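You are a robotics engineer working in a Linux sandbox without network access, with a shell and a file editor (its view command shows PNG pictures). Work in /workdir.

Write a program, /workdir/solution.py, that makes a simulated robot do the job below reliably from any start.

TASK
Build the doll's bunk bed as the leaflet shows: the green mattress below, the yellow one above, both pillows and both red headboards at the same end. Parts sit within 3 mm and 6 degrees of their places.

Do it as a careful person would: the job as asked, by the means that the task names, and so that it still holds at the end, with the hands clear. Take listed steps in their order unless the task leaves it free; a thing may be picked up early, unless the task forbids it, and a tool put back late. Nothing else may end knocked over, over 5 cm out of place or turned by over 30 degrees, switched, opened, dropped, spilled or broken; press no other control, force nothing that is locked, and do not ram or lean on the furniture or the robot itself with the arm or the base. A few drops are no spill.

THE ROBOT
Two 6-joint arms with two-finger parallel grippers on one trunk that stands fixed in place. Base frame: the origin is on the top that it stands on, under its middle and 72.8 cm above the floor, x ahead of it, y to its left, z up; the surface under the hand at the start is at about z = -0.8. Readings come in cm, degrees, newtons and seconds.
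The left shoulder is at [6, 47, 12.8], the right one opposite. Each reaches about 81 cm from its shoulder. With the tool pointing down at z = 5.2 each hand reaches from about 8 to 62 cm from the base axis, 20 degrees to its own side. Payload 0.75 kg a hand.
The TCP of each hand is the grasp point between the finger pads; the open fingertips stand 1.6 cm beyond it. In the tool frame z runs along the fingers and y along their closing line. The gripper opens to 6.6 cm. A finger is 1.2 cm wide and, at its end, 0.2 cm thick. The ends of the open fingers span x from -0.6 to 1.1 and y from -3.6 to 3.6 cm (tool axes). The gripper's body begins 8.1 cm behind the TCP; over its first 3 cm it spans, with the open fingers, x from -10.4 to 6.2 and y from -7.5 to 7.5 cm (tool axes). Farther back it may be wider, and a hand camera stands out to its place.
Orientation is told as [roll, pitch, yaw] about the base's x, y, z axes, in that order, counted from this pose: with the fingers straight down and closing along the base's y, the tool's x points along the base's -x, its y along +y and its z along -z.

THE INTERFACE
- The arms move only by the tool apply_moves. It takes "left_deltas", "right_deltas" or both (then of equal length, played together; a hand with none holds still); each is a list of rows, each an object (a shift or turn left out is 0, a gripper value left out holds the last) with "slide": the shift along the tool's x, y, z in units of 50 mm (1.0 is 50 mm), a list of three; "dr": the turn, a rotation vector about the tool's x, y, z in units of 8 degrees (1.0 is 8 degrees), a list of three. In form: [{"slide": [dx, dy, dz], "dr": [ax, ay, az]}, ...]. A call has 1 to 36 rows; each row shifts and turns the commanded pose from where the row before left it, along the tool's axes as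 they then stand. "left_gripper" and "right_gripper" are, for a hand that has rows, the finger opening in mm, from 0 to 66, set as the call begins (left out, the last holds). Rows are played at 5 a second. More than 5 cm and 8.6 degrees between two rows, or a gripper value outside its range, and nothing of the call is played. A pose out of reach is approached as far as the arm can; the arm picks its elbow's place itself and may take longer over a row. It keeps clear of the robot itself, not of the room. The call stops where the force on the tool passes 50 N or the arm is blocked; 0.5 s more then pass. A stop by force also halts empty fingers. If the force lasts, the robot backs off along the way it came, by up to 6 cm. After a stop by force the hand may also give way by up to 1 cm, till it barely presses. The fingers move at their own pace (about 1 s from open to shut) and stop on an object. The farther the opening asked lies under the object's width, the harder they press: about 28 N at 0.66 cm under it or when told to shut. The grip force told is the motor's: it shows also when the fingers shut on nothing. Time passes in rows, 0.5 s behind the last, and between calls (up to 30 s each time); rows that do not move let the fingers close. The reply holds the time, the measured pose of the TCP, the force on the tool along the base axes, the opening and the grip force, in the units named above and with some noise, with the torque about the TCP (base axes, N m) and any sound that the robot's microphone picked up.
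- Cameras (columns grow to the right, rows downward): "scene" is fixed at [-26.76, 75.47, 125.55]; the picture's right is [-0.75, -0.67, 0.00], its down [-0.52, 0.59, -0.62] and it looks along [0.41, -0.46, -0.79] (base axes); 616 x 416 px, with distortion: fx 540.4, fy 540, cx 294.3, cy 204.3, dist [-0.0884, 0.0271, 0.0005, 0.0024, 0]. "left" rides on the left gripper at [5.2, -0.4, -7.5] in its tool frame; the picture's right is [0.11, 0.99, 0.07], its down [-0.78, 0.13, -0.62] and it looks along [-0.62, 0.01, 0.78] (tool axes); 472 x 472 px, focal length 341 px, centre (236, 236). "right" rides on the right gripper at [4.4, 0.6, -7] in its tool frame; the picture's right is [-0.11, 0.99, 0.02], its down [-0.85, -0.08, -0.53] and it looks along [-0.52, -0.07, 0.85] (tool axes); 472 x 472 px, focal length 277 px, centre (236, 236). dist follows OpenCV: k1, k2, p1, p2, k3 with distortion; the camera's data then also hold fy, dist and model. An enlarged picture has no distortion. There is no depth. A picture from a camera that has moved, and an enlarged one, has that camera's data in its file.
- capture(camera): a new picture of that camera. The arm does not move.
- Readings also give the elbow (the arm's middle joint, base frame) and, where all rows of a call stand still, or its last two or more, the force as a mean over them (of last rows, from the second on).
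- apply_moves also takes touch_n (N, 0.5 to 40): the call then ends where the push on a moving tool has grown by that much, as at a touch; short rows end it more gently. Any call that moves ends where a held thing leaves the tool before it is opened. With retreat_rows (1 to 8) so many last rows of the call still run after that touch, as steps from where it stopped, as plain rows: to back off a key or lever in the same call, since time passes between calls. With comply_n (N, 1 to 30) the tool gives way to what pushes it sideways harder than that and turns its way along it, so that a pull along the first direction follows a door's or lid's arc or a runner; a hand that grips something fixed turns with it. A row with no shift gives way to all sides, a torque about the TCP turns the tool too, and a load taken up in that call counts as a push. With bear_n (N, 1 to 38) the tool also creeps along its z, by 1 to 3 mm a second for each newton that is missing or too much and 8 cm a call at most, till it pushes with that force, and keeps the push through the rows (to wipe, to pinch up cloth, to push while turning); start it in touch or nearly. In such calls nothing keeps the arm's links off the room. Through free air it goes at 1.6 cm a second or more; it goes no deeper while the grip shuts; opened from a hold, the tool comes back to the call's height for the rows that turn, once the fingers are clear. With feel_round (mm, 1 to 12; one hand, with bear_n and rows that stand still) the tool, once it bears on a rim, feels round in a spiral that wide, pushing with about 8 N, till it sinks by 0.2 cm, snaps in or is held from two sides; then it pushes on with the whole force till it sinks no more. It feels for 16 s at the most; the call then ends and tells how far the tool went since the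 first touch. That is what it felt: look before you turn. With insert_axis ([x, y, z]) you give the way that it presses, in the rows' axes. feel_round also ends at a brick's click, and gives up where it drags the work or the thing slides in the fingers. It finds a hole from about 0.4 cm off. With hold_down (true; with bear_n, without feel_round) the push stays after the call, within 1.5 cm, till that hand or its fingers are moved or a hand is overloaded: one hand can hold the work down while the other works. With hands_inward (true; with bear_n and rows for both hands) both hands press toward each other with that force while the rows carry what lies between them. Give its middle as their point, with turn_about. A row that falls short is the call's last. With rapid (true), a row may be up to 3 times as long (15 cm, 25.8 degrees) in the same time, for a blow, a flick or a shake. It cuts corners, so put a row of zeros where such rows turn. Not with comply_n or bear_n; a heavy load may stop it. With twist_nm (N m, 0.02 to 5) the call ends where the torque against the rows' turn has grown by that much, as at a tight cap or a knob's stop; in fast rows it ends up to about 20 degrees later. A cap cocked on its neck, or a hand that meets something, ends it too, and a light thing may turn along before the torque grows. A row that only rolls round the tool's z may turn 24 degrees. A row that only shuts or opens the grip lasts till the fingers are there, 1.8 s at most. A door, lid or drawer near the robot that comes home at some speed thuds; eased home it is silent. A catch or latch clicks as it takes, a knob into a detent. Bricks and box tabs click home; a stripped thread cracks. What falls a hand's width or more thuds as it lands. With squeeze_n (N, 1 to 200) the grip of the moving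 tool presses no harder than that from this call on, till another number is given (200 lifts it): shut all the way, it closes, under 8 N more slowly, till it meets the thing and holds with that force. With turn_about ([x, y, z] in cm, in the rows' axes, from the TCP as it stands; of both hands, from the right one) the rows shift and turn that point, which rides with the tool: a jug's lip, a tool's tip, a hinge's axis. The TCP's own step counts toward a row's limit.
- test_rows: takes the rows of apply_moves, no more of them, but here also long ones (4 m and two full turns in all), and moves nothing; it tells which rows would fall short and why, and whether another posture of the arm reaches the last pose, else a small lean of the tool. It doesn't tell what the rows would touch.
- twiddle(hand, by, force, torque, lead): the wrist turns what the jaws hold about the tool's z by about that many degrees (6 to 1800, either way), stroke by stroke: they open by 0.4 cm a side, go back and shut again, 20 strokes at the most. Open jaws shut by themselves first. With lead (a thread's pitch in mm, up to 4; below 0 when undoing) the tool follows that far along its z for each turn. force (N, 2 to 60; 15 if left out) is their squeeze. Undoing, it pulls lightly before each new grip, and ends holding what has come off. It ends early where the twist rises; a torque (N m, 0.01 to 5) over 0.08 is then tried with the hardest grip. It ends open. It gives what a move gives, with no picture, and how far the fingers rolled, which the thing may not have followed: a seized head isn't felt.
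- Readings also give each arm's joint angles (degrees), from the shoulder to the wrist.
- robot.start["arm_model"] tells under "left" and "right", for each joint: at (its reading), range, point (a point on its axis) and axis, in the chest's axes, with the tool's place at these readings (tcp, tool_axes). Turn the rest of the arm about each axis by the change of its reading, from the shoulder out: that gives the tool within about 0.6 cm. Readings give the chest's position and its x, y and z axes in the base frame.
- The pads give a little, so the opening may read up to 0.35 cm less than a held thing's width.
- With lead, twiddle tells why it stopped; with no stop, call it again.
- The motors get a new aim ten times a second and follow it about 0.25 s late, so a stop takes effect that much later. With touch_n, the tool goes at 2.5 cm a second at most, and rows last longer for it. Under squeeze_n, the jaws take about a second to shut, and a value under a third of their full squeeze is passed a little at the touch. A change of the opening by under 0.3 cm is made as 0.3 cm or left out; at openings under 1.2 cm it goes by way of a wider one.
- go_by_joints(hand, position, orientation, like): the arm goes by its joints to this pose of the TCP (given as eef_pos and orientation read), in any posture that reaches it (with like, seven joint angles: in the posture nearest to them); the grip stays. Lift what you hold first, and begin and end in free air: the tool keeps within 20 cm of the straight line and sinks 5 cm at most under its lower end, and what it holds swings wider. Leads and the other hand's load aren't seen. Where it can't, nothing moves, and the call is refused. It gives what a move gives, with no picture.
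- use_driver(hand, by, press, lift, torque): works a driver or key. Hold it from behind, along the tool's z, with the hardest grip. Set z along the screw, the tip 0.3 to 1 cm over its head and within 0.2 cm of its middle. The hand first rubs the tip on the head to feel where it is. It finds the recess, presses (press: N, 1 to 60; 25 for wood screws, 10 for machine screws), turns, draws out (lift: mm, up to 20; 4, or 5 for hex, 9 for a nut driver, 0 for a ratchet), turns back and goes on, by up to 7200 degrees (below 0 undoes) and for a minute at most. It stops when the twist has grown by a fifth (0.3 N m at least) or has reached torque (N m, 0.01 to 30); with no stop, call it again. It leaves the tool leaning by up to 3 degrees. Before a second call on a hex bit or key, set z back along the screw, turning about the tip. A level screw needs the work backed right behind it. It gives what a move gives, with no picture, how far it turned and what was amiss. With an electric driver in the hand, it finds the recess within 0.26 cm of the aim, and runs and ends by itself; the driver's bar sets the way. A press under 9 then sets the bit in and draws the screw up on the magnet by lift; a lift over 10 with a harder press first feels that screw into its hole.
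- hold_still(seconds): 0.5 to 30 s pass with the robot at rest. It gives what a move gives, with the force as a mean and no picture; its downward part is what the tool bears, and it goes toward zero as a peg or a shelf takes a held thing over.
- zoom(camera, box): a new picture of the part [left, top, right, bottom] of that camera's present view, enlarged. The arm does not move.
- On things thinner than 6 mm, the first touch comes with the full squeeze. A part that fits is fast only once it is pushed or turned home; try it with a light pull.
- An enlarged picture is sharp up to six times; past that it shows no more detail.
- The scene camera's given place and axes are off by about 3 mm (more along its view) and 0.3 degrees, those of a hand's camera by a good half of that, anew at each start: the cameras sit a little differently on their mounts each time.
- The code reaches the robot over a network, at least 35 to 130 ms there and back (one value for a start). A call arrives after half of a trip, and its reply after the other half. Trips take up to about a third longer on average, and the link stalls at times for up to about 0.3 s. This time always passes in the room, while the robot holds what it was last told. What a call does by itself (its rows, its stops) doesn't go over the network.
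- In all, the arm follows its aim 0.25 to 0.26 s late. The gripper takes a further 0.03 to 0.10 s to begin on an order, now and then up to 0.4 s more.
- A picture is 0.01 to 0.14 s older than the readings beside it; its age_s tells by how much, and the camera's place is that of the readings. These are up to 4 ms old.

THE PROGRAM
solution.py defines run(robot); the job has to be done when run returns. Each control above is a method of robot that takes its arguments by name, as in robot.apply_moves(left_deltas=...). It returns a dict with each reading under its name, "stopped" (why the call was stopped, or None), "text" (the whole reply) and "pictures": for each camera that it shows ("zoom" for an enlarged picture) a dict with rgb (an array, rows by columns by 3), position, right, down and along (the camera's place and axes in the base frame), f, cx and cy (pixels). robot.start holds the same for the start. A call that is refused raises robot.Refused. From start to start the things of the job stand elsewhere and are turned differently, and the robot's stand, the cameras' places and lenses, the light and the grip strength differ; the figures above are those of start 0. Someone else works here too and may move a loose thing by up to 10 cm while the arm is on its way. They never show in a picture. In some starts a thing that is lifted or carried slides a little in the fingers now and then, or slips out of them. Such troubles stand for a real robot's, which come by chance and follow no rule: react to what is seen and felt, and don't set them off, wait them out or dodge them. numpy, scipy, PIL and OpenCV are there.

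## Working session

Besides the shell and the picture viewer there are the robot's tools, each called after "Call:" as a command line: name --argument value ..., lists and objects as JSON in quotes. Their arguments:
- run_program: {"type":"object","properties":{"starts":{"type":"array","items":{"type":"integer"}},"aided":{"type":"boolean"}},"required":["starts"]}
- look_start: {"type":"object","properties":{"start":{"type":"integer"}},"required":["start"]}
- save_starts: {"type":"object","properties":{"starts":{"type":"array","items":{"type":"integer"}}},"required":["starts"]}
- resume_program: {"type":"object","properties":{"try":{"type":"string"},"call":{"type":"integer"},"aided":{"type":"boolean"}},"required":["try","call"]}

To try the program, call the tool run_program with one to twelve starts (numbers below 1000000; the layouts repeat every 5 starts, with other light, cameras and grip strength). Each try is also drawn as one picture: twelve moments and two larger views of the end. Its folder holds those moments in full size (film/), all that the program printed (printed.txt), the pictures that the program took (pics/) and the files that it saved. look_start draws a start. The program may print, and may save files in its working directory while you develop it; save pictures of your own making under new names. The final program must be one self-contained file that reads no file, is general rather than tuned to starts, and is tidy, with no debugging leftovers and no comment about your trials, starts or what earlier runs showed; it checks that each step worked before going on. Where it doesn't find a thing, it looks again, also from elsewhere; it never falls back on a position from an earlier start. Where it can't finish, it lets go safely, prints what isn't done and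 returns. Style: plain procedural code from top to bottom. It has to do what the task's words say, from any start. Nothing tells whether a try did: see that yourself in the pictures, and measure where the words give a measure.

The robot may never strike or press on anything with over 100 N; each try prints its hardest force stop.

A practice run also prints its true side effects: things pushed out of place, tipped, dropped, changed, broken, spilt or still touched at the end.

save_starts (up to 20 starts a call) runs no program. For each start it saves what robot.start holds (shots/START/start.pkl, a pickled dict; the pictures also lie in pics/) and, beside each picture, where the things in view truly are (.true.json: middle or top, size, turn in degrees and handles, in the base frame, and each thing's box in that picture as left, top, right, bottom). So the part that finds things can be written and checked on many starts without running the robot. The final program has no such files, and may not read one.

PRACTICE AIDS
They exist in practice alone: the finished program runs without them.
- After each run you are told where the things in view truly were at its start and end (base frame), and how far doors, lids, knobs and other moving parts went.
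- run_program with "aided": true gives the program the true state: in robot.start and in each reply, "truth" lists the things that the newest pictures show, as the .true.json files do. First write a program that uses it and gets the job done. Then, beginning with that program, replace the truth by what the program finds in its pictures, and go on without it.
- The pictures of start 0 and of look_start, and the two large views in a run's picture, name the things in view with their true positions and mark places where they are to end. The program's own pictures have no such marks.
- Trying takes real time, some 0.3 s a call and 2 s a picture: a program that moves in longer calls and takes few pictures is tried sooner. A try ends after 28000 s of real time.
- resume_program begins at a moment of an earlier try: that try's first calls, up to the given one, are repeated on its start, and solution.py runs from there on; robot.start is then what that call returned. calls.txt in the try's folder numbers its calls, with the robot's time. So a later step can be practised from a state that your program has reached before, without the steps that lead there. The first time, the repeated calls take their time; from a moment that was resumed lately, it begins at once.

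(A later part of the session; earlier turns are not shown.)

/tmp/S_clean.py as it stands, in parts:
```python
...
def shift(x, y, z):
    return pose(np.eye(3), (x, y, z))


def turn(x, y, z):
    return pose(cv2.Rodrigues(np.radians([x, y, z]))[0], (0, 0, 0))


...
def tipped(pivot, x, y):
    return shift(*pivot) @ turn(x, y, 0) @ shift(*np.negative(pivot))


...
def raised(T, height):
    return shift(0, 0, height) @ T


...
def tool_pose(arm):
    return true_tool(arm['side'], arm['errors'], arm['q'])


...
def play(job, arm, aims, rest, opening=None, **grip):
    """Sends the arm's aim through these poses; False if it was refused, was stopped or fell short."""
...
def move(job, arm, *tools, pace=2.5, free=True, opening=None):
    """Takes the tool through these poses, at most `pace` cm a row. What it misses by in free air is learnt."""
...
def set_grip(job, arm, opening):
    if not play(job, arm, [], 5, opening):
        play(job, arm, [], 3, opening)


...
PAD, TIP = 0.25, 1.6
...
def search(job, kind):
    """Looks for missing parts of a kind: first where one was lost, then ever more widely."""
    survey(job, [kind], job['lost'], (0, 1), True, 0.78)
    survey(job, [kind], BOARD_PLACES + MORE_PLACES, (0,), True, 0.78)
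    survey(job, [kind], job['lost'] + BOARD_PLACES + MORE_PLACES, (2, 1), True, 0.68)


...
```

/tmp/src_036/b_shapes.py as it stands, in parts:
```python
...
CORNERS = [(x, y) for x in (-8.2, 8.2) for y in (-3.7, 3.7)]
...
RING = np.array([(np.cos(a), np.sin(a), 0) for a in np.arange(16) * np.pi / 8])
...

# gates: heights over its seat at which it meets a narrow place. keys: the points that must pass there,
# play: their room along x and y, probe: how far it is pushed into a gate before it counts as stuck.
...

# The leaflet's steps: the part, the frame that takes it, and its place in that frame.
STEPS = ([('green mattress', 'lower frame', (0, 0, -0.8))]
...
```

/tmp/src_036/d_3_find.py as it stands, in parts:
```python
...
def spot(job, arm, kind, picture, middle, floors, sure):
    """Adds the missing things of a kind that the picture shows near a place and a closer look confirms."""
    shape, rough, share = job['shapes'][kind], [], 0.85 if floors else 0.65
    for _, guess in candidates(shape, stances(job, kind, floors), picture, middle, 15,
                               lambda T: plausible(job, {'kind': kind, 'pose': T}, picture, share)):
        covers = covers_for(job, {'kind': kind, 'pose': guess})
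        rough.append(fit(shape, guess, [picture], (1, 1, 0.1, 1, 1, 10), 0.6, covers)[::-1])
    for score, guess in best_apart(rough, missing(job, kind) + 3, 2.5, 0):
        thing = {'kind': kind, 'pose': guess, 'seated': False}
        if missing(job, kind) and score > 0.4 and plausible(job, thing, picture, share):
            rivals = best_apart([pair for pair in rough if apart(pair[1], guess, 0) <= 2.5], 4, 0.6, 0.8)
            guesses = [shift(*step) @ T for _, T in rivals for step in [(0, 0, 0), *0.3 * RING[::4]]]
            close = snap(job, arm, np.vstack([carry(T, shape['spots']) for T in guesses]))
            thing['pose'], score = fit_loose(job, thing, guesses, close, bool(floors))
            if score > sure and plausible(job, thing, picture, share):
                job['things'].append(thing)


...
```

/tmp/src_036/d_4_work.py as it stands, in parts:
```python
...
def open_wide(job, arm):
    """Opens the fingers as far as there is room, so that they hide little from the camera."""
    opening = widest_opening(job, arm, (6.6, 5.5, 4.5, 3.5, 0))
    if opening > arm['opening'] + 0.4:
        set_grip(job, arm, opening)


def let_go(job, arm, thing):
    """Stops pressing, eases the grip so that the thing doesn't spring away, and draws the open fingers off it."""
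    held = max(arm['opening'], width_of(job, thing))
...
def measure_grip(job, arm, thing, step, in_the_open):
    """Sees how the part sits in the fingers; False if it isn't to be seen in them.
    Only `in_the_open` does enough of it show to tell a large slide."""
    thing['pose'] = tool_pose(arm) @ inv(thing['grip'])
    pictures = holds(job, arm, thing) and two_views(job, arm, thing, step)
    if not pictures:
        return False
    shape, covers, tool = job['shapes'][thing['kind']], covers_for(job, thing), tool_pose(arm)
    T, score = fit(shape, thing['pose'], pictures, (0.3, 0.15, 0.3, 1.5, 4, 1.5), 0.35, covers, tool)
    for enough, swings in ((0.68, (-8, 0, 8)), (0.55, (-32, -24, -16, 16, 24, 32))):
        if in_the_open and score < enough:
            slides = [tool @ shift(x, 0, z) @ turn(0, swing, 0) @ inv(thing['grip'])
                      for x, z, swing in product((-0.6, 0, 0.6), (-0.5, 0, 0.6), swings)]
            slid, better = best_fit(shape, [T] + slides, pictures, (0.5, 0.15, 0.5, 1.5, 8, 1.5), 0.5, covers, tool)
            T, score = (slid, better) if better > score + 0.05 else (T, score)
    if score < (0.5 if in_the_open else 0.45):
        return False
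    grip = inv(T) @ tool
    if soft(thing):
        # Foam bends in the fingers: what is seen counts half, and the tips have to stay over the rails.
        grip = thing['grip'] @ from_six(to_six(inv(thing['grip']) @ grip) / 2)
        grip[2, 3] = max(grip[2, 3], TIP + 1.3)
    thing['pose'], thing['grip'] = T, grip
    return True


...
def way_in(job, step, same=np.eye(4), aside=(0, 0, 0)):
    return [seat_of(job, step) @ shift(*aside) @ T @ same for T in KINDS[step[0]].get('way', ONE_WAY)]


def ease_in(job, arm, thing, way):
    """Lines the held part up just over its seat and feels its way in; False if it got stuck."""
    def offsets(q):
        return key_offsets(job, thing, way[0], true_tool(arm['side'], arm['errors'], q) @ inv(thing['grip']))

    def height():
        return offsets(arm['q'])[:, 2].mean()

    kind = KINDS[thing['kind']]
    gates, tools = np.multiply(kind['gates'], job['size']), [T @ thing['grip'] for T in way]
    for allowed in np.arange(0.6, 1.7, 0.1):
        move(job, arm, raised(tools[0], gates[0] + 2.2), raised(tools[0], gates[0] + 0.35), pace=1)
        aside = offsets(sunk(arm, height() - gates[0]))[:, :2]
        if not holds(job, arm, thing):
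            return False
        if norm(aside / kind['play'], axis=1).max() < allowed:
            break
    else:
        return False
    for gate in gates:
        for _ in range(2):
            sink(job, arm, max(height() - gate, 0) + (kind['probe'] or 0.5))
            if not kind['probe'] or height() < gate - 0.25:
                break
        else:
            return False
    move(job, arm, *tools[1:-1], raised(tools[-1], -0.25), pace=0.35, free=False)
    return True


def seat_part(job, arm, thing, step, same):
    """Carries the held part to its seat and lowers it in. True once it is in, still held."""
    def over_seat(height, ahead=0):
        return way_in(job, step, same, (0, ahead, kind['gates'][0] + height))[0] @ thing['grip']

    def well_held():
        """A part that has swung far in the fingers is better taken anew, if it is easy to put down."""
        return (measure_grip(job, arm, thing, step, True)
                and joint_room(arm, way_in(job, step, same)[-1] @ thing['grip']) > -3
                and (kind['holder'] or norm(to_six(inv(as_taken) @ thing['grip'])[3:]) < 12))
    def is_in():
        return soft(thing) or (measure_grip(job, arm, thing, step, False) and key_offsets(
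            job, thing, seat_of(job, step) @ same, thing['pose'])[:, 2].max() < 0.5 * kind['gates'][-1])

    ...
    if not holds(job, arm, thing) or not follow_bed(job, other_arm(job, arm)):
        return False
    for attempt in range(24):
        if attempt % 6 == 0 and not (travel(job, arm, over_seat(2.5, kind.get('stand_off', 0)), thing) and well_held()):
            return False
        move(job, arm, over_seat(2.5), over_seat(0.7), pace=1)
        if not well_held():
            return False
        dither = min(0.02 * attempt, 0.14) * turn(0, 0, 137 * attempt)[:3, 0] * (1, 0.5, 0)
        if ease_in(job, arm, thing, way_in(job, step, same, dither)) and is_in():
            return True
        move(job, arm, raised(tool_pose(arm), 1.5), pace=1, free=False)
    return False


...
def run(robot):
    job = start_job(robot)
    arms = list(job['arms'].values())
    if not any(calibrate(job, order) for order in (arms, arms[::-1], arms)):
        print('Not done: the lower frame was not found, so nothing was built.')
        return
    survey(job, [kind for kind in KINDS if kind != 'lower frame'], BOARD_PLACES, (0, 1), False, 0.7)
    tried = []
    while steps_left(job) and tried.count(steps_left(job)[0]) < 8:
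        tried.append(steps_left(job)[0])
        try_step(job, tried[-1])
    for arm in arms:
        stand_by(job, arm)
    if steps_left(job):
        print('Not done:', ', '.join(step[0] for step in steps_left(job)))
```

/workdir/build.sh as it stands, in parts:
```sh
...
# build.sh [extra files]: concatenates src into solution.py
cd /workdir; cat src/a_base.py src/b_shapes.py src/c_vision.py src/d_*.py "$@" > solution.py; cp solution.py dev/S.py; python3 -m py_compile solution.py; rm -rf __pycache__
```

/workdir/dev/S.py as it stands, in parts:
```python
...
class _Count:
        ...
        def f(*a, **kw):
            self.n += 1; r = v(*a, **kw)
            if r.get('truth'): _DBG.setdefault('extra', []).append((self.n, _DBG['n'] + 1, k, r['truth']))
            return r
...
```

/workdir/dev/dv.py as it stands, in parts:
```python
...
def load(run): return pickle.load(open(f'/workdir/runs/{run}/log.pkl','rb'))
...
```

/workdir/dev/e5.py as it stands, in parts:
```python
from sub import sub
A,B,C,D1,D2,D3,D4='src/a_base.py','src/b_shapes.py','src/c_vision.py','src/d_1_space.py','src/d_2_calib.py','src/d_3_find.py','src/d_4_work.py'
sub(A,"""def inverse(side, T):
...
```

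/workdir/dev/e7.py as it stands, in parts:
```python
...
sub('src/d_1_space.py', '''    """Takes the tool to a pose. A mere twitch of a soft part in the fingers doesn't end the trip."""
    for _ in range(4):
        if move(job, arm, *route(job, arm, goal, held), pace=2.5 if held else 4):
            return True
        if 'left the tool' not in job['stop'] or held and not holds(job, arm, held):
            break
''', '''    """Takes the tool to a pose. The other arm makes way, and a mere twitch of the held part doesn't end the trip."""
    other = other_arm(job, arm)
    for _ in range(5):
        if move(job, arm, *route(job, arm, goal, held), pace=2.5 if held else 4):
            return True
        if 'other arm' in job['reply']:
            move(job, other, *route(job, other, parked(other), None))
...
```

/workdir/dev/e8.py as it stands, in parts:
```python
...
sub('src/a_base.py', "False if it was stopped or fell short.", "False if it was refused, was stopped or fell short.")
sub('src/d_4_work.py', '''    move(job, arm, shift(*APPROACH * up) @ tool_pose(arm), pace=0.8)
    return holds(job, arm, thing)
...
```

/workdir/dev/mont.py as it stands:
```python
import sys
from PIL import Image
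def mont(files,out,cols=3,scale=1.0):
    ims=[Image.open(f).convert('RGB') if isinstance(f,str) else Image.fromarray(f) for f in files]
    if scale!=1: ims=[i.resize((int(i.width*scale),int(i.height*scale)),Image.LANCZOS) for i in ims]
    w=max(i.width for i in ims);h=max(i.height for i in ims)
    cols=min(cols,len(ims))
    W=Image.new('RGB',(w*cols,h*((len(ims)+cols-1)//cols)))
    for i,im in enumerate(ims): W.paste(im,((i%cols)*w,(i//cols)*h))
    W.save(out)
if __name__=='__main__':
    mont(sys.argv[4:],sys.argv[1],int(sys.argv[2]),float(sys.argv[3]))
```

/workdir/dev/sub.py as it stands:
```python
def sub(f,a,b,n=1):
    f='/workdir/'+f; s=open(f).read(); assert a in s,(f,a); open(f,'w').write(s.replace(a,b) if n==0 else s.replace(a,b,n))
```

```bash
cd /workdir && awk '/STEP \(.guard/{f=1} /STEP \(.ladder/{f=0} f' runs/036_start51/log.txt | grep -E "ease|meas|plan|PICK" | cut -c1-200 | head -70; cat dev/seatcases.py | head -60; cat dev/seateval.py
```

```text
[838/80] plan guard rail (0.21, 'right', 'lean', -5) [45 -68 102 -2 53 -36]
[849/80] PICK guard rail True 0.85
[860/82]   meas True 0.85 #221:47,0.81 n29:0.69 d [0.3 0.2 0.4 1.3 -1 -0.3] off [-0.15 0.09 3.31 -1.17 -0.96 0.24] reg [0.05 -0.03 -0.06]
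[867/83]   meas True 0.85 #225:66,0.79 n1:0.69 d [0 0 0 0.8 0.1 0.5] off [0.02 0.03 2.36 -0.86 -0.47 -0.61] reg [0.04 0 -0.06]
[884/83]   ease False draws 4 [-0.01 -0.02 1.39] [0.02 -0.01 1.05] [0.02 -0.01 1.05] end [0.02 -0.01 1.05]
[892/83]   meas True 0.85 #229:81,0.78 n1:0.71 d [0 0.1 -0.1 0.2 -0.3 -0.6] off [0.04 0.12 1.86 -0.1 -0.03 0.56] reg [0.04 -0.04 -0.13]
[900/83]   ease False draws 1 [0.01 0.03 1.34] [0.04 0.04 1.12] [0.04 0.04 1.11] end [0.04 0.04 1.11]
[908/84]   meas True 0.85 #233:79,0.78 n1:0.69 d [0 0 0 0.2 0 0] off [-0.05 0.11 1.73 -0.03 -0.03 -0.05] reg [0.06 -0.06 -0.16]
[918/84]   ease False draws 2 [-0.03 0 1.36] [-0.01 -0.01 1.12] [0 -0.02 1.11] end [0 -0.02 1.11]
[925/84]   meas True 0.85 #237:83,0.77 n1:0.69 d [0 0 0 -0.2 0.1 0] off [-0.01 -0.07 1.76 0.21 0.3 0.02] reg [0.05 -0.07 -0.14]
[938/84]   ease False draws 3 [0.01 -0.04 1.46] [-0.02 -0.03 1.11] [-0.02 -0.03 1.11] end [-0.02 -0.03 1.11]
[946/85]   meas True 0.85 #241:80,0.78 n1:0.71 d [0 0 0 0.1 0.2 0] off [-0.02 0.09 1.75 0.06 0.05 -0.03] reg [0.05 -0.07 -0.15]
[966/85]   ease False draws 6 [0.01 0.02 1.49] [-0.04 0.06 1.13] [-0.04 0.06 1.13] end [-0.04 0.06 1.13]
[975/87]   meas True 0.85 #245:80,0.76 n29:0.70 d [0 0 0 -0.1 -0.2 0] off [0.01 0.05 1.86 0.15 -0.39 -0.15] reg [0.06 -0.08 -0.16]
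[988/87]   ease False draws 2 [-0.01 0.02 1.52] [0.03 0.01 1.54] [0.03 0.01 1.54] end [0.03 0.01 1.54]
[996/89]   meas True 0.85 #249:84,0.80 n29:0.71 d [0.1 0 0.4 1.6 0.2 0] off [-0.16 -0.11 2.94 -1.76 0.13 -0.38] reg [0.1 -0.06 -0.11]
[1004/90]   meas True 0.85 #253:81,0.77 n29:0.66 d [0 0 0 0.4 0 -0.2] off [-0.06 0.1 1.84 -0.23 -0.3 -0.01] reg [0.08 -0.07 -0.14]
[1015/90]   ease False draws 2 [-0.03 -0.03 1.45] [-0.04 0.07 1.09] [-0.04 0.08 1.08] end [-0.04 0.08 1.08]
[1024/92]   meas True 0.85 #257:66,0.76 n29:0.67 d [0 0 0 0 -0.1 0.1] off [0.11 0.1 1.71 0.45 -0.2 0.12] reg [0.11 -0.03 -0.18]
[1040/92]   ease False draws 4 [-0.02 0.01 1.38] [0.03 0.01 1.1] [0.03 0.01 1.11] end [0.03 0.01 1.11]
[1049/94]   meas True 0.85 #261:79,0.77 n29:0.64 d [0 0 0 -0.1 0 -0.2] off [-0.02 -0.06 1.76 0.14 -0.01 0.24] reg [0.1 -0.04 -0.18]
[1062/94]   ease False draws 3 [0 0.04 1.42] [0.06 0 1.1] [0.06 0 1.1] end [0.06 0 1.1]
[1071/96]   meas True 0.85 #265:63,0.77 n29:0.65 d [0 0 0 0.1 0 0.1] off [-0.01 0.07 1.79 -0.09 -0.17 -0.02] reg [0.08 -0.07 -0.17]
[1084/96]   ease False draws 3 [-0.03 0.01 1.47] [0.04 0 1.13] [0.04 0 1.13] end [0.04 0 1.13]
[1094/98]   meas True 0.85 #269:62,0.80 n29:0.67 d [0 0 0 0 0 0] off [0.04 0.04 1.83 0.05 -0.22 -0.04] reg [0.07 -0.05 -0.19]
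[1102/98]   ease False draws 1 [-0.01 -0.04 1.33] [0.02 -0.02 1.13] [0.02 -0.02 1.13] end [0.02 -0.02 1.13]
[1112/100]   meas True 0.85 #273:63,0.80 n29:0.66 d [0 0 0 0.1 -0.1 0] off [-0.03 -0.01 1.74 -0.2 -0.33 -0.15] reg [0.05 -0.08 -0.19]
[1127/100]   ease False draws 4 [-0.05 0.01 1.35] [-0.05 0.02 1.15] [-0.05 0.02 1.15] end [-0.05 0.02 1.15]
[1133/101]   meas True 0.85 #277:60,0.85 n1:0.72 d [0 0 0.1 0 -0.1 0.2] off [-0.04 0.05 3.53 0.17 -0.12 -0.25] reg [0.11 -0.08 -0.13]
[1140/103]   meas True 0.85 #281:79,0.80 n29:0.66 d [0 -0.1 0 -0.2 0.1 0] off [-0.01 -0.1 1.67 0.1 0.12 0.06] reg [0.09 -0.02 -0.11]
[1161/103]   ease False draws 6 [-0.01 -0.02 1.34] [0.02 -0.04 1.08] [0.02 -0.04 1.07] end [0.02 -0.04 1.07]
[1170/105]   meas True 0.85 #285:65,0.79 n29:0.67 d [0 0 0 0.1 -0.2 -0.1] off [0.03 0.1 1.83 -0.18 -0.19 0.19] reg [0.07 -0.05 -0.15]
[1185/105]   ease False draws 3 [0.04 -0.02 1.71] [0.14 0.01 1.11] [0.13 0.03 1.1] end [0.13 0.03 1.1]
[1193/105]   meas True 0.85 #289:61,0.79 n1:0.68 d [0 0 0 -0.1 -0.1 0] off [0.06 0.05 1.6 0.21 0.07 -0.19] reg [0.06 -0.08 -0.17]
[1203/105]   ease False draws 2 [0.05 -0.01 1.42] [0.08 -0.02 1.11] [0.08 -0.02 1.11] end [0.08 -0.02 1.11]
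[1212/107]   meas True 0.85 #293:64,0.81 n29:0.65 d [0 0 0 0.1 -0.1 0] off [-0.04 0.04 1.73 -0.1 -0.26 0.12] reg [0.05 -0.08 -0.18]
[1230/107]   ease False draws 4 [0.01 -0.02 1.41] [0.03 -0.05 1.06] [0.04 -0.05 1.06] end [0.04 -0.05 1.06]
[1239/109]   meas True 0.85 #297:59,0.81 n29:0.66 d [0 -0.1 0 -0.2 0.4 0.2] off [-0.09 -0.14 1.76 0.05 0.21 -0.21] reg [0.04 -0.05 -0.13]
[1256/109]   ease False draws 4 [0 0.04 1.47] [-0.03 0.06 1.08] [-0.03 0.06 1.08] end [-0.03 0.06 1.08]
[1266/111]   meas True 0.85 #301:66,0.81 n29:0.65 d [-0.1 0.1 0 0.2 -0.2 -0.2] off [0.08 0.03 1.8 -0.3 -0.13 0.04] reg [0.03 -0.09 -0.19]
[1275/111]   ease False draws 1 [0.03 -0.01 1.47] [0.04 0.01 1.11] [0.04 0.01 1.11] end [0.04 0.01 1.11]
[1282/112]   meas True 0.85 #305:53,0.84 n1:0.70 d [0.1 0 0 0 -0.2 0.2] off [-0.07 0.03 3.52 0.07 -0.47 -0.31] reg [0.03 -0.09 -0.17]
[1289/113]   meas True 0.85 #309:78,0.81 n29:0.64 d [-0.1 -0.1 0 -0.3 0 -0.4] off [0.03 -0.08 1.77 0.23 -0.17 0.41] reg [0.02 -0.05 -0.18]
[1301/114]   ease False draws 2 [0.01 -0.03 1.44] [0.04 0 1.11] [0.04 0 1.11] end [0.04 0 1.11]
[1309/114]   meas True 0.85 #313:65,0.83 n1:0.73 d [0 0 0 0.2 -0.2 0.3] off [0 0.05 2.09 -0.2 -0.42 -0.19] reg [0.01 -0.07 -0.21]
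[1329/114]   ease False draws 4 [0.06 0 1.17] [0.12 0.01 1.14] [0.12 0.01 1.14] end [0.12 0.01 1.14]
[1339/116]   meas True 0.85 #317:65,0.80 n29:0.68 d [0 0 0 -0.1 0 -0.1] off [0.08 0.07 1.65 0.36 0.08 0.03] reg [0.01 -0.08 -0.21]
[1353/116]   ease False draws 3 [0.02 0.02 1.45] [0 0.06 1.14] [0 0.06 1.14] end [0 0.06 1.14]
[1362/116]   meas True 0.85 #321:79,0.81 n1:0.68 d [0.1 -0.1 0 -0.1 0.1 0.1] off [-0.04 -0.11 1.78 0.13 0.08 -0.11] reg [0.01 -0.04 -0.13]
[1375/116]   ease False draws 3 [0.05 -0.02 1.39] [0.03 0 1.09] [0.03 0 1.09] end [0.03 0 1.09]
[1384/118]   meas True 0.85 #325:73,0.81 n29:0.68 d [-0.1 0.1 -0.1 0.1 -0.1 0] off [0.15 0.08 1.86 -0.03 -0.16 -0.1] reg [0 -0.1 -0.2]
[1405/118]   ease False draws 5 [-0.05 -0.02 1.45] [0 0 1.12] [0 0 1.11] end [0 0 1.11]
[1414/120]   meas True 0.85 #329:63,0.81 n29:0.67 d [0 0 0 0 0 0] off [0.02 0 1.6 -0.05 0.04 -0.13] reg [0 -0.07 -0.22]
[1430/120]   ease False draws 3 [0.01 0.02 1.38] [0.04 0.01 1.12] [0.04 0.01 1.12] end [0.04 0.01 1.12]
[1456/121] plan guard rail (0.21, 'right', 'lean', -5) [44 -68 101 -1 54 -37]
[1465/121] PICK guard rail True 0.85
[1477/123]   meas True 0.85 #335:53,0.83 n29:0.68 d [0.2 0.1 0 0.8 -1.3 0] off [-0.13 0.03 3.59 -0.9 -1.25 -0.36] reg [-0.01 -0.05 -0.1]
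[1483/123]   meas True 0.85 #339:57,0.83 n1:0.71 d [0 0.1 -0.1 1.1 -0.4 -0.2] off [0.11 0.06 2.44 -1.29 -0.98 0.22] reg [-0.01 -0.08 -0.17]
[1503/123]   ease True draws 4 [0 0 1.31] [0.02 -0.02 0.47] end [0 -0.05 0]
[1508/124]   meas True 0.85 #343:86,0.82 n1:0.70 d [0 0 0 0 0.3 0.1] off [-0.03 -0.08 -0.01 0.07 0.24 -0.24] reg [-0.01 -0.03 -0.13]
# collects seated-state picture sets (in-grip and after release) -> /tmp/seatcases.pkl
from dv import *
import re,glob
out=[]
for d in sorted(glob.glob('/workdir/runs/02[579]_*')+glob.glob('/workdir/runs/03[6-9]_*')):
    run=d.split('/')[-1]; L=None; kind=None; prev=None; pecks=0
    for l in open(d+'/log.txt'):
        m=re.search(r"STEP \('([^']*)'",l)
        if m: pecks=0 if m[1]!=kind else pecks; kind=m[1]
        if 'ease False' in l: pecks+=1
        m=re.search(r"meas True \S+ #(\d+)",l)
        if m: prev=int(m[1])
        m=re.search(r"SEAT .* True #(\d+)",l)
        if m and kind in('guard rail','ladder'):
            L=L or load(run)
            for tag,i in (('held',prev),('free',int(m[1]))): out.append(dict(run=run,kind=kind,tag=tag,pecks=pecks,size=L['job']['size'],pics=L['pics'][i-1:i+3]))
pickle.dump(out,open('/tmp/seatcases.pkl','wb')); print(len(out))
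from dv import *
C=pickle.load(open('/tmp/seatcases.pkl','rb'))
def ev(c,inner=None,spread=None,nobias=False,joint=False,mod=None):
    near,far,_,wide=[getpic(c,i) for i in (1,2,3,4)]; near['full_tint']=.45
    F=c['pics'][0]['fits']; reg=max((f for f in F if len(f['shape']['holes'])),key=lambda f:f['score']); part=max((f for f in F if not len(f['shape']['holes'])),key=lambda f:f['score']); frame=c['pics'][1]['fits'][1]['guess']; seat=reg['about']
    far['camera']=c['pics'][1]['fits'][-1]['camera']; shape=dict(reg['shape'])
    if inner:
        e=shape['edges']/c['size']; shape['edges']=shape['edges'][(np.abs(e[:,0])>7.6)|(np.abs(e[:,1])>3.1)]
    T,s=fit(shape,frame if nobias else reg['guess'],[near,wide],spread or reg['spread'],reg['reach'],reg['covers'],seat)
    ch=frame@inv(T if s>.5 else reg['guess']); near['camera']=ch@near['camera']; near['covers']=[(a,ch@b) for a,b in near['covers']]
    sh=mod(c) if mod else part['shape']
    P,s2=fit(sh,part['guess'],[near,far],part['spread'],part['reach'],part['covers'],part['about'])
    o=min((inv(seat)@P@a for a in KINDS[c['kind']]['same']),key=lambda T:norm(to_six(T)[3:]))
    keys=np.multiply(KINDS[c['kind']]['keys'],c['size'])
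    return np.r_[(carry(o,keys)-keys).mean(0),to_six(o)[3:],s,s2]
def report(name,show=False,**k):
    for kind in('guard rail','ladder'):
        cs=[c for c in C if c['kind']==kind and c['tag']=='held']; R=np.array([ev(c,**k) for c in cs])
        print(name,kind[:3],'mean',R.mean(0),'sd',R.std(0)[:6],'max',np.abs(R[:,:2]).max(0))
        if show:
            for c,r in zip(cs,R):
                if c['pecks']: print('   ',c['run'],c['pecks'],r)
if __name__=='__main__':
    np.set_printoptions(precision=3)
    report('old',True); report('inner',True,inner=True)
```

```bash
cd /workdir && for r in 036_start56 036_start52 036_start58 036_start57; do echo $r; awk '/STEP \(.slat/{f=1} /STEP \(.yellow/{f=0} f' runs/$r/log.txt | grep -E "ease|plan|SEAT|meas" | awk '/meas/{m=$0; if(p){print "      ->", substr($0,index($0,"off"))}; p=0; next} {print; p=($0 ~ /ease True/)}' | cut -c1-170; done
```

```text
036_start56
[702/82] plan slat (1.03, 'right', 'lean', -5) [62 -73 116 0 53 -110]
[702/83] plan slat (0.62, 'right', 'lean', -5) [62 -85 129 -9 45 76]
[702/83] plan slat (3.23, 'right', 'lean', -30) [86 -68 115 -45 52 125]
[751/84]   ease True draws 4 [-0.02 -0.01 1.87] [0.05 -0.04 1.14] [0.14 -0.03 0.3] end [0.08 0.03 0.09]
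      -> off [0.01 0.11 0.12 -0.13 -5.05 0.1] reg [-0.06 -0.03 0.01]
[776/85] SEAT slat True #170:0.80,0.85,0.84 [-0.04 0.08 0.05 -0.13 -4.47 0.17]
[776/85] plan slat (0.64, 'right', 'lean', -5) [62 -73 116 0 53 -110]
[776/85] plan slat (2.95, 'right', 'lean', -30) [86 -68 115 -45 52 125]
[822/87]   ease True draws 3 [-0.03 0.02 1.86] [-0.06 -0.05 1.1] [-0.06 -0.05 0.26] end [0.05 -0.03 0.03]
      -> off [-0.04 -0.09 0.11 -0.68 -5.37 -0.33] reg [-0.05 -0.01 -0.01]
[844/88] SEAT slat True #188:0.76,0.73,0.63 [-0.07 -0.06 0.03 -0.06 -3.06 -0.27]
[844/88] plan slat (3.67, 'right', 'lean', -30) [86 -68 115 -45 52 125]
[890/89]   ease True draws 5 [-0.07 0.01 1.88] [-0.11 -0.01 1.1] [-0.11 -0.04 0.22] end [0.16 -0.06 0.35]
      -> off [0.08 0.03 0.47 -0.06 -5.09 0.08] reg [0.01 0.02 -0.01]
[915/90]   ease True draws 2 [-0.01 -0.01 1.86] [0.03 -0.03 1.11] [0.03 -0.01 0.22] end [0.26 -0.04 0.37]
      -> off [0.26 0.07 0.48 -0.12 -5.34 0.16] reg [0.02 0.02 -0.01]
[942/91]   ease True draws 2 [0 0 1.95] [-0.03 0.06 0.98] [-0.07 0.05 0.28] end [0.2 0.05 0.35]
      -> off [0.07 0.08 0.45 0.05 -5.55 0.12] reg [0 -0.02 -0.01]
[972/92]   ease True draws 3 [0 0.05 1.94] [-0.02 0.11 1.05] [-0.04 0.08 0.25] end [0.2 -0.04 0.38]
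      -> off [0.16 0.1 0.46 -0.25 -5.74 -0.2] reg [-0.01 -0.03 0]
[997/93]   ease True draws 2 [-0.01 0 1.99] [0.01 0.1 1.06] [-0.02 0.13 0.2] end [0.25 0.01 0.34]
      -> off [0.06 0.1 0.45 -0.05 -5.72 0.25] reg [-0.01 -0.01 -0.02]
[1032/94]   ease True draws 6 [0.04 0.05 1.85] [0.02 0.11 0.94] [0.01 0.06 0.23] end [0.18 -0.01 0.37]
      -> off [0.26 0.09 0.48 -0.06 -5.49 -0.22] reg [0.02 0.02 0]
[1067/95]   ease True draws 5 [-0.05 -0.02 1.93] [-0.06 0.03 1.02] [-0.1 0.08 0.22] end [0.15 0.09 -0.01]
      -> off [-0.01 0.14 0.12 0.24 -4.63 0.35] reg [0.02 0 0.01]
[1092/97] SEAT slat True #258:0.89,0.87,0.86 [0 0.12 0.05 -0.06 -1.87 -0.03]
036_start52
[623/64] plan slat (1.25, 'right', 'lean', -5) [62 -74 116 -2 44 11]
[623/64] plan slat (3.19, 'right', 'lean', -5) [67 -70 112 -6 38 68]
[623/64] plan slat (1.08, 'right', 'lean', -5) [61 -81 124 -10 45 64]
[660/65]   ease False draws 1 [-0.01 -0.01 1.93] [-0.02 0.02 1.48] [0.01 0 1.48] end [0.36 0 1.58]
[682/66]   ease False draws 4 [-0.14 0 1.74] [-0.4 0.09 1.12] [-0.53 0.14 0.53] [-0.5 0.13 0.52] end [-0.14 0.13 0.63]
[699/67]   ease False draws 1 [0.02 0.04 1.87] [-0.02 0.06 1.49] [0 0.05 1.49] end [0.36 0.05 1.6]
[728/69]   ease True draws 5 [-0.11 0.01 1.8] [-0.13 0 1.22] [-0.14 0.01 0.39] [-0.08 -0.01 0.25] end [0 0 0.34]
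      -> off [-0.03 -0.06 0.4 -0.25 -5.58 0.09] reg [0.01 0.07 0.02]
[756/70]   ease False draws 3 [0 -0.04 2.01] [0.12 -0.13 1.44] [0.26 -0.17 1.43] end [0.61 -0.17 1.54]
[781/70]   ease True draws 4 [-0.09 0.03 1.93] [-0.2 0.09 1.29] [-0.24 0.13 0.33] end [0.05 0.04 0.04]
      -> off [0.01 -0.12 0.09 1.49 -5.66 0.44] reg [0 0.04 -0.03]
[803/71] SEAT slat True #188:0.82,0.87,0.84 [-0.05 -0.12 0.04 0.28 -4.51 0.02]
[803/71] plan slat (0.56, 'right', 'lean', -5) [62 -74 116 -2 44 11]
[803/71] plan slat (2.41, 'right', 'lean', -5) [67 -70 112 -6 38 68]
[847/73]   ease True draws 4 [0.04 0 1.95] [0.04 0.01 1.06] [0.1 -0.05 0.22] end [0.1 -0.05 0.03]
      -> off [-0.01 0.06 0.16 -1.21 -6.33 0.14] reg [-0.01 0.02 -0.04]
[869/74] SEAT slat True #206:0.73,0.83,0.79 [-0.03 0.01 0.05 -0.31 -3.62 0.29]
[869/74] plan slat (2.97, 'right', 'lean', -5) [67 -70 112 -6 38 68]
[914/76]   ease False draws 5 [0.1 -0.05 2] [0.18 -0.1 1.54] [0.18 -0.1 1.54] end [0.53 -0.1 1.65]
[937/77]   ease True draws 3 [0.01 -0.03 1.92] [0.01 -0.04 1.11] [-0.06 -0.04 0.37] end [0.1 -0.04 0.01]
      -> off [-0.02 0.02 0.11 -0.92 -5.42 0.15] reg [-0.01 0.05 -0.03]
[965/78] SEAT slat True #228:0.89,0.84,0.82 [0.04 -0.02 0.02 -0.19 -2.61 -0.13]
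036_start58
[637/84] plan slat (0.63, 'right', 'lean', -5) [70 -76 117 -9 48 72]
[637/84] plan slat (0.69, 'right', 'lean', -5) [69 -84 126 -9 48 61]
[637/84] plan slat None None
[677/85]   ease True draws 2 [-0.04 0.02 1.85] [-0.03 -0.01 1.13] [-0.05 0.02 0.29] end [-0.01 -0.01 0.02]
      -> off [-0.03 -0.09 0.05 1.25 -5.58 -0.08] reg [0.08 -0.05 -0.03]
[700/86] SEAT slat True #165:0.77,0.87,0.88 [-0.07 -0.04 -0.02 -0.5 -0.53 0.06]
[700/87] plan slat (0.23, 'right', 'lean', -5) [69 -84 126 -9 48 61]
[700/87] plan slat (8.73, 'right', 'lean', -50) [5 -76 134 66 49 -143]
[744/88]   ease False draws 1 [0 -0.02 1.85] [0.09 -0.05 1.41] [0.12 -0.05 1.4] end [0.48 -0.05 1.51]
[761/88]   ease False draws 2 [0.06 -0.02 1.84] [0.11 -0.05 1.44] [0.15 -0.07 1.43] end [0.51 -0.07 1.54]
[780/89]   ease True draws 2 [0.09 -0.01 1.86] [0.11 -0.03 1.25] [0.06 0.02 0.66] [0.11 0.06 0.34] end [0.08 -0.03 0.38]
      -> off [-0.08 0 0.51 -0.95 -6.63 -0.27] reg [0.04 -0.1 -0.06]
[814/90]   ease True draws 6 [0.07 -0.02 1.85] [0.08 -0.03 0.9] [0.04 0.01 0.18] end [0.03 -0.01 0.02]
      -> off [-0.02 0.01 0.13 -0.7 -5.49 -0.23] reg [0.03 -0.05 -0.06]
[836/91] SEAT slat True #199:0.74,0.82,0.78 [-0.04 0 0.05 -0.35 -3.82 -0.16]
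[836/91] plan slat (8.39, 'right', 'lean', -50) [5 -76 134 66 49 -143]
[885/105] plan slat (3.12, 'right', 'lean', -25) [84 -69 111 -35 51 103]
[924/106]   ease False draws 4 [0.03 -0.03 1.91] [0.06 -0.12 1.41] [0.11 -0.17 1.4] end [0.46 -0.17 1.51]
[952/107]   ease True draws 6 [-0.07 -0.03 1.79] [-0.07 0 0.97] [-0.08 -0.03 0.15] end [0.13 -0.01 -0.02]
      -> off [-0.03 -0.02 0.12 0.73 -4.7 0.53] reg [0 -0.07 0]
[977/107] SEAT slat True #231:0.88,0.85,0.86 [-0.03 -0.02 0.01 -0.51 0.17 0.32]
036_start57
[571/68] plan slat (1.24, 'right', 'lean', -5) [62 -74 116 -3 44 11]
[571/69] plan slat (1.19, 'right', 'lean', -5) [61 -81 124 -10 45 64]
[571/69] plan slat (2.81, 'right', 'lean', -30) [83 -67 112 -43 48 108]
[610/70]   ease False draws 1 [-0.03 -0.01 1.97] [0 -0.04 1.48] [0.03 -0.05 1.47] end [0.38 -0.05 1.57]
[627/70]   ease True draws 2 [-0.04 0.03 1.95] [0 0.02 1.19] [0.04 0.01 0.3] end [0.1 0 0.4]
      -> off [-0.07 -0.02 0.49 -1.34 -4.76 -0.11] reg [0 0.06 0.01]
[649/71]   ease True draws 2 [-0.02 0.01 1.88] [-0.03 0.01 1.14] [-0.04 0 0.31] end [0.02 0.09 0.05]
      -> off [-0.04 0.06 0.11 -0.66 -4.7 -0.24] reg [0.02 0.06 -0.02]
[669/72] SEAT slat True #171:0.76,0.85,0.82 [-0.06 0.02 0.03 0.23 -2.75 -0.2]
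[669/72] plan slat (0.44, 'right', 'lean', -5) [62 -74 116 -3 44 11]
[669/73] plan slat (2.28, 'right', 'lean', -30) [83 -67 112 -43 48 108]
[715/74]   ease True draws 3 [-0.08 0 1.9] [-0.04 0 1.14] [0 -0.04 0.31] end [0.07 -0.01 0.03]
      -> off [-0.03 0.05 0.15 -1.39 -5.82 0.45] reg [0.07 0.06 0.05]
[738/75] SEAT slat True #189:0.75,0.88,0.85 [0.01 0.01 0.05 -0.26 -3.84 -0.03]
[738/75] plan slat (2.98, 'right', 'lean', -30) [83 -67 112 -43 48 108]
[773/76]   ease True draws 2 [0.01 0.02 1.91] [-0.01 -0.02 1.04] [-0.01 -0.06 0.23] end [0.2 -0.06 0.03]
      -> off [0 0.03 0.12 -0.27 -4.81 0.49] reg [0.06 0.07 0.03]
[797/77] SEAT slat True #207:0.92,0.89,0.85 [-0.01 0.04 0.04 -0.07 -2.31 0.31]
```

```bash
cd /workdir && cat > /tmp/sc.py <<'E'
import sys,re,glob,pickle
sys.path.insert(0,'/workdir/dev')
import os; os.chdir('/workdir/dev')
from dv import *
from collections import defaultdict
acc=defaultdict(list)
for d in sorted(glob.glob('/workdir/runs/029_*')+glob.glob('/workdir/runs/036_*')):
    run=d.split('/')[-1]; L=load(run)
    for l in open(d+'/log.txt'):
        if 'STEP' in l: break
        m=re.search(r'spot ([a-z ]+) #',l)
        if m:
            for i in re.findall(r'#(\d+):',l):
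                F=L['pics'][int(i)-1]['fits']
                acc[m[1]].append(round(max(f['score'] for f in F[-2:]),2))
for k,v in acc.items(): print(k,sorted(float(x) for x in v if x>0.55))
E
python3 /tmp/sc.py; grep -h "look " runs/036_*/log.txt runs/029_*/log.txt | awk '{print $4}' | sed 's/.*://' | awk -F, '{m=0; for(i=1;i<=NF;i++) if($i>m) m=$i; print m}' | sort -n | head -20 | tr '\n' ' '
```

```text
yellow mattress [0.91, 0.91, 0.93, 0.95, 0.95, 0.95, 0.95, 0.96, 0.96, 0.96, 0.96, 0.96, 0.96, 0.96]
ladder [0.7, 0.82, 0.84, 0.85, 0.87, 0.87, 0.87, 0.88, 0.88, 0.89, 0.89, 0.89, 0.89, 0.89]
guard rail [0.87, 0.87, 0.88, 0.89, 0.89, 0.9, 0.91, 0.91, 0.92, 0.92, 0.92, 0.93, 0.94, 0.94]
post [0.57, 0.6, 0.63, 0.74, 0.76, 0.76, 0.76, 0.77, 0.77, 0.78, 0.78, 0.79, 0.8, 0.8, 0.81, 0.81, 0.81, 0.81, 0.82, 0.82, 0.82, 0.83, 0.83, 0.84, 0.84, 0.84, 0.84, 0.85, 0.85, 0.85, 0.86, 0.86, 0.86, 0.87, 0.88, 0.88, 0.88, 0.88, 0.88, 0.88, 0.89, 0.89, 0.89, 0.89, 0.89, 0.89, 0.9, 0.9, 0.9, 0.9, 0.9, 0.91, 0.92, 0.92, 0.92, 0.92, 0.92, 0.92, 0.93]
slat [0.57, 0.67, 0.7, 0.75, 0.76, 0.81, 0.82, 0.84, 0.84, 0.9, 0.9, 0.9, 0.9, 0.91, 0.91, 0.91, 0.91, 0.92, 0.92, 0.92, 0.93, 0.93, 0.93, 0.93, 0.93, 0.93, 0.93, 0.93, 0.94, 0.94, 0.94, 0.94, 0.95, 0.95, 0.95, 0.95, 0.95, 0.95, 0.95, 0.95, 0.95, 0.95, 0.95, 0.95]
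green mattress [0.9, 0.93, 0.94, 0.95, 0.95, 0.95, 0.95, 0.95, 0.95, 0.96, 0.96, 0.96, 0.96, 0.96]
upper frame [0.77, 0.78, 0.8, 0.82, 0.83, 0.84, 0.87, 0.87, 0.87, 0.88, 0.91, 0.91, 0.93, 0.94]
0.05 0.15 0.23 0.23 0.26 0.27 0.28 0.30 0.30 0.32 0.38 0.58 0.62 0.64 0.69 0.75 0.76 0.76 0.76 0.76 
```

```bash
cd /workdir/dev && cat > e9.py <<'E'
from sub import sub
W='src/d_4_work.py'
sub(W,'''    set_grip(job, arm, opening)
    if arm['opening'] < opening - 0.2:
        set_grip(job, arm, arm['opening'] - 0.05)
    play(job, arm, [], 1, squeeze_n=200)
''','''    for _ in range(4):
        set_grip(job, arm, opening)
        if arm['opening'] > opening - 0.2:
            break
        # Fingers that are hemmed in must not lift what they press against, nor the thing itself.
        set_grip(job, arm, arm['opening'] - 0.05)
        if arm['opening'] > held + 0.3:
            break
        move(job, arm, tool_pose(arm) @ shift(0, 0, -0.4), free=False)
    play(job, arm, [], 1, squeeze_n=200)
''')
sub(W,"grip[2, 3] = max(grip[2, 3], TIP + 1.3)","grip[2, 3] = max(grip[2, 3], TIP + 1.4)")
sub(W,'''    move(job, arm, *tools[1:-1], raised(tools[-1], -0.25), pace=0.35, free=False)
''','''    for tool in tools[1:-1] + [raised(tools[-1], -0.25)]:
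        move(job, arm, tool, pace=0.35, free=False)
''')
sub(W,'''        dither = min(0.02 * attempt, 0.14) * turn(0, 0, 137 * attempt)[:3, 0] * (1, 0.5, 0)
        if ease_in(job, arm, thing, way_in(job, step, same, dither)) and is_in():''','''        aside = np.sqrt(attempt % 12) * turn(0, 0, 137.5 * attempt + 132.5)[:3, 0] * (*kind['doubt'], 0)
        if ease_in(job, arm, thing, way_in(job, step, same, aside)) and is_in():''')
sub(W,'''    """Carries the held part to its seat and lowers it in. True once it is in, still held."""''','''    """Carries the held part to its seat and lowers it in; where it sticks, the aim spirals outwards.
    True once it is in, still held."""''')
sub(W,"BOARD_PLACES, (0, 1), False, 0.7)","BOARD_PLACES, (0, 1), False, 0.74)")
B='src/b_shapes.py'
s=open('/workdir/'+B).read()
a=s.index('# gates: heights'); b=s.index("# The leaflet's steps")
s=s[:a]+'''# same: turns that leave it the same.
# stands, lies: (turn about x, turn about y, height over the board) as laid out, and after a fall.
# holder: how deep it stands in one.
# grips (point, tool yaw), width, bite: how it is held.
# gates: heights over its seat at which it meets a narrow place. keys: the points that must pass there.
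# play, doubt: their room along x and y, and how far the cameras may be wrong about them.
# probe: how far it is pushed into a gate before it counts as stuck.
# stand_off: it comes down this far in front of the bed.
# way: its poses from its seat as it goes in. The ladder's foot is held off the rails;
# a slat goes in edge first and slides up to the side of its pocket.
ONE_WAY, TWO_WAYS = [np.eye(4)], [np.eye(4), turn(0, 0, 180)]
MATTRESS = {
    'same': ONE_WAY, 'stands': [(0, 0, 0)], 'lies': [(0, 0, 0)], 'holder': 0,
    'grips': [((0.2, 0, 1.45), 180), ((0.2, 0, 1.45), 0)], 'width': 5.7, 'bite': 0.4,
    'gates': [0.8], 'keys': [(7.3, 0, 0), (-7.3, 0, 0)], 'play': (0.2, 0.15), 'doubt': (0.04, 0.04), 'probe': 0}
KINDS = {
    'lower frame': {'same': ONE_WAY, 'stands': [(0, 0, 3.2)], 'lies': [], 'holder': 0},
    'green mattress': MATTRESS,
    'yellow mattress': MATTRESS,
    'upper frame': {
        'same': ONE_WAY, 'stands': [(0, 0, 2)], 'lies': [(0, 0, 2)], 'holder': 0,
        'grips': [((0, y, -0.65), yaw) for y in (3.7, -3.7) for yaw in (180, 0)], 'width': 1.4, 'bite': 0.65,
        'gates': [1.2], 'keys': [(x, y, -2) for x, y in CORNERS],
        'play': (0.14, 0.14), 'doubt': (0.05, 0.05), 'probe': 0.7},
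    'ladder': {
        'same': ONE_WAY, 'stands': [(2.5, 0, 12.45), (-2.5, 0, 12.45)], 'lies': [(-90, 0, 0.3), (84, 0, 1.5)],
        'holder': 2.3, 'grips': [((0, 0, 1.5), -90), ((0, 0, 1.5), 90)], 'width': 3.7, 'bite': 0.7,
        'gates': [1.1], 'keys': [(1.3, -1.08, -1.1), (-1.3, -1.08, -1.1)],
        'play': (0.07, 0.07), 'doubt': (0.045, 0.055), 'probe': 0.5,
        'stand_off': 2.5, 'way': [tipped((0, -1, -1), 1.8, 0)]},
    'guard rail': {
        'same': TWO_WAYS, 'stands': [(0, 0, 1.6)], 'lies': [(90, 0, 0.5), (-90, 0, 0.5)], 'holder': 1.6,
        'grips': [((0, 0, 2.15), 0)], 'width': 1.0, 'bite': 0.65,
        'gates': [1.1], 'keys': [(3, 0, -1.1), (-3, 0, -1.1)],
        'play': (0.07, 0.07), 'doubt': (0.035, 0.06), 'probe': 0.5},
    'post': {
        'same': [turn(0, 0, yaw) @ turn(flip, 0, 0) for flip in (0, 180) for yaw in range(0, 360, 20)],
        'stands': [(0, 0, 5.2)], 'lies': [(0, 90, 0.7)], 'holder': 1.5,
        'grips': [((0, 0, 2.3), 0)], 'width': 1.4, 'bite': 1.2,
        'gates': [1.2], 'keys': [(0, 0, -4.7)], 'play': (0.12, 0.12), 'doubt': (0.05, 0.05), 'probe': 0},
    'slat': {
        'same': TWO_WAYS, 'stands': [(0, 0, 1.1), (0, 0, 0.4)], 'lies': [(0, 0, 0.4)], 'holder': 0,
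        'grips': [((0, 0, 0.05), 90)], 'width': 1.8, 'bite': 0.3,
        'gates': [1.6, 0.65], 'keys': [(x, y, -0.4) for x in (-0.9, 0.9) for y in (-2.95, 2.95)],
        'play': (0.2, 0.07), 'doubt': (0.03, 0.03), 'probe': 0.5,
        'way': [shift(x, 0, 0) @ tipped((-0.87, 0, -0.38), 0, -roll)
                for x, roll in ((0.25, 12), (-0.25, 12), (-0.2, 5))]}}

'''+s[b:]
open('/workdir/'+B,'w').write(s)
F='src/d_3_find.py'
sub(F,'''            guesses = [shift(*step) @ T for _, T in rivals for step in [(0, 0, 0), *0.3 * RING[::4]]]
''','''            guesses = [shift(*step) @ T for _, T in rivals for step in [(0, 0, 0), *0.3 * RING[::4]]]
            sight = (guess - picture['camera'])[:3, 3]
            rises = {job['board'] + height * job['size'] - guess[2, 3] for *_, height in KINDS[kind]['stands']}
            guesses += [shift(*sight * rise / sight[2]) @ guess for rise in rises if 0.3 < abs(rise) < 1]
''')
E
python3 e9.py && cd .. && ./build.sh dev/debug.py; cat dev/tfind.py | head -40; grep -E "spot|look|FORGET" runs/036_start58/log.txt | cut -c1-260
```

```text
from dv import *
import glob
def cases(run):
    L=load(run);st=sorted(glob.glob(f'/workdir/runs/{run}/state*.pkl'),key=lambda s:int(s.split('state')[1][:-4]))
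    jobs=[pickle.load(open(s,'rb'))[1] for s in st];job=jobs[0];job['shapes']=make_shapes(job['size'])
    tr={}
    for j in jobs[::-1]:
        for k in KINDS:
            t=[t['pose'] for t in j['things'] if t['kind']==k and not t['seated']]
            if len(t)>=max(1,len(tr.get(k,[]))): tr[k]=t
    fs=[a['f'] for a in job['arms'].values()];pics=[]
    for e in L['pics'][18:]:
        if any(f['about'] is not None for f in e['fits']): break
        if min(abs(e['f']-f) for f in fs)<1 and e['camera'][2,3]>27 and not any(f['spread'][2]==3 for f in e['fits']): pics.append(getpic(L,e['id']))
    return job,tr,pics
def err(job,k,T,U):
    s=job['shapes'][k]['spots'][::7]
    return min(norm(carry(T@m,s)-carry(U,s),axis=1).mean() for m in KINDS[k]['same'])
if __name__=='__main__':
  for run in sys.argv[2:]:
    job,tr,pics=cases(run)
    for k in sys.argv[1].split(','):
        sh=job['shapes'][k]
        for p in pics:
            for U in tr.get(k,[]):
                v=visible(p,carry(U,sh['spots']),[]).mean()
                if v<.7: continue
                t=time.time();C=candidates(sh,stances(job,k,[]),p,U[:3,3]+(2,1,0),15);t1=time.time()-t
                R=[fit(sh,g,[p],(1,1,.1,1,1,10),.6,covers_for(job,{'kind':k,'pose':g})) for _,g in C]
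                print(run[4:],k[:4],p['id'],'%.1fs'%t1,' '.join(('*' if err(job,k,T,U)<.6 else '')+'%d/%d'%(100*c[0],100*s) for c,(T,s) in list(zip(C,R))[:9]))
[177/30] spot yellow mattress #22:0.39,0.38,0.38,0.95,0.53 -> [20.9 -32 0.4 -1.2 0.6 177.2]
[197/38] spot ladder #23:0.39,0.40,0.40,0.89,0.68 -> [31.2 -30.1 12.4 2.1 2.3 87.4]
[200/39] spot guard rail #24:0.09,0.08,0.08,0.08,0.87 -> [31.4 -18.4 2.2 -1.3 -0.3 86.8]
[202/40] spot post #25:0.19,0.18,0.24,0.24,0.24 ->
[220/44] spot slat #26:0.91,0.91,0.91,0.91,0.91 #27:0.47,0.47,0.48,0.50,0.67 #28:0.07,0.15,0.11,0.13,0.90 #29:0.15,0.12,0.08,0.16,0.37 #30:0.43,0.23,0.22,0.23,0.45 #31:0.45,0.21,0.19,0.23,0.57 -> [18.2 -19.1 1.6 -0.1 0.2 87.2] [16.6 -24.3 1.6 -1.3 3 97.9]
[234/50] spot slat #33:0.44,0.52,0.45,0.52,0.52 #34:0.15,0.13,0.13,0.15,0.70 -> [30.4 -30.3 1.9 -3.9 -2 -3.3]
[248/53] spot green mattress #36:0.29,0.44,0.29,0.90,0.77 -> [19.9 23.4 0.7 1.9 -0.6 87.7]
[256/58] spot upper frame #37:0.36,0.36,0.36,0.87,0.55 -> [32.6 21.6 2.6 -0.2 0.1 -86.1]
[264/60] spot post #39:0.76,0.55,0.42,0.76,0.76 #40:0.21,0.69,0.82,0.22,0.85 #41:0.28,0.76,0.79,0.78,0.92 #42:0.81,0.80,0.80,0.80,0.81 -> [39.5 16.7 5.5 0 0 5.5] [39.6 20.4 5.5 0 0.1 0] [40.1 28 5.4 -0.1 0 10] [39.9 24.2 5.5 0 0 0]
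[269/60]   look True #43:0.95,0.95,0.81 [-0.06 -0.16 -0.17 -0.9 1.79 -0.58]
[320/66]   look True #57:0.79,0.79 [-0.03 0.06 0.17 0.09 -0.21 0]
[387/69]   look True #75:0.75,0.75 [0.03 0.04 0.07 0.03 -0.01 0]
[442/72]   look True #93:0.80,0.80 [0.02 0.07 0.05 0.08 -0.12 0]
[506/76]   look True #111:0.82,0.82 [0 0.04 0.15 -0.01 -0.22 0.01]
[573/79]   look True #133:0.27,0.20,0.11,0.10,0.05 [0.01 0.16 -0.1 0.47 0.1 0.13]
[647/84]   look True #151:0.91,0.91 [-0.01 0.01 -0.04 -0.61 0.14 -0.09]
[706/87]   look True #169:0.88,0.88 [-0.03 -0.01 -0.04 0.5 1.91 0.26]
[845/92] FORGET slat [30.38 -30.34 1.92]
[845/92]   look False #203:0.62,0.41,0.44,0.40,0.47 [0 0 0 0 0 0]
[859/95] spot slat #205:0.41,0.39,0.06,0.31,0.50 ->
[873/100] spot slat #207:0.47,0.47,0.46,0.47,0.33 #208:0.55,0.54,0.53,0.52,0.35 #209:0.07,0.09,0.10,0.09,0.78 #210:0.07,0.12,0.07,0.10,0.20 ->
[885/105] spot slat #212:0.90,0.25,0.91,0.41,0.40 -> [18.5 -14.8 1.5 -0.9 1.2 87.3]
[890/105]   look True #213:0.90,0.91 [-0.06 0.09 0.06 -0.35 1.03 0]
[986/108]   look True #235:0.94,0.94,0.58 [0 0.31 -0.02 -0.2 -0.91 0.01]
[1038/112]   look True #249:0.94,0.94 [-0.3 -0.16 -0.07 1.34 0.41 0.47]
[1127/115]   look True #271:0.69,0.93,0.83 [-0.34 -0.36 -0.13 0.72 0.03 -0.17]
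```

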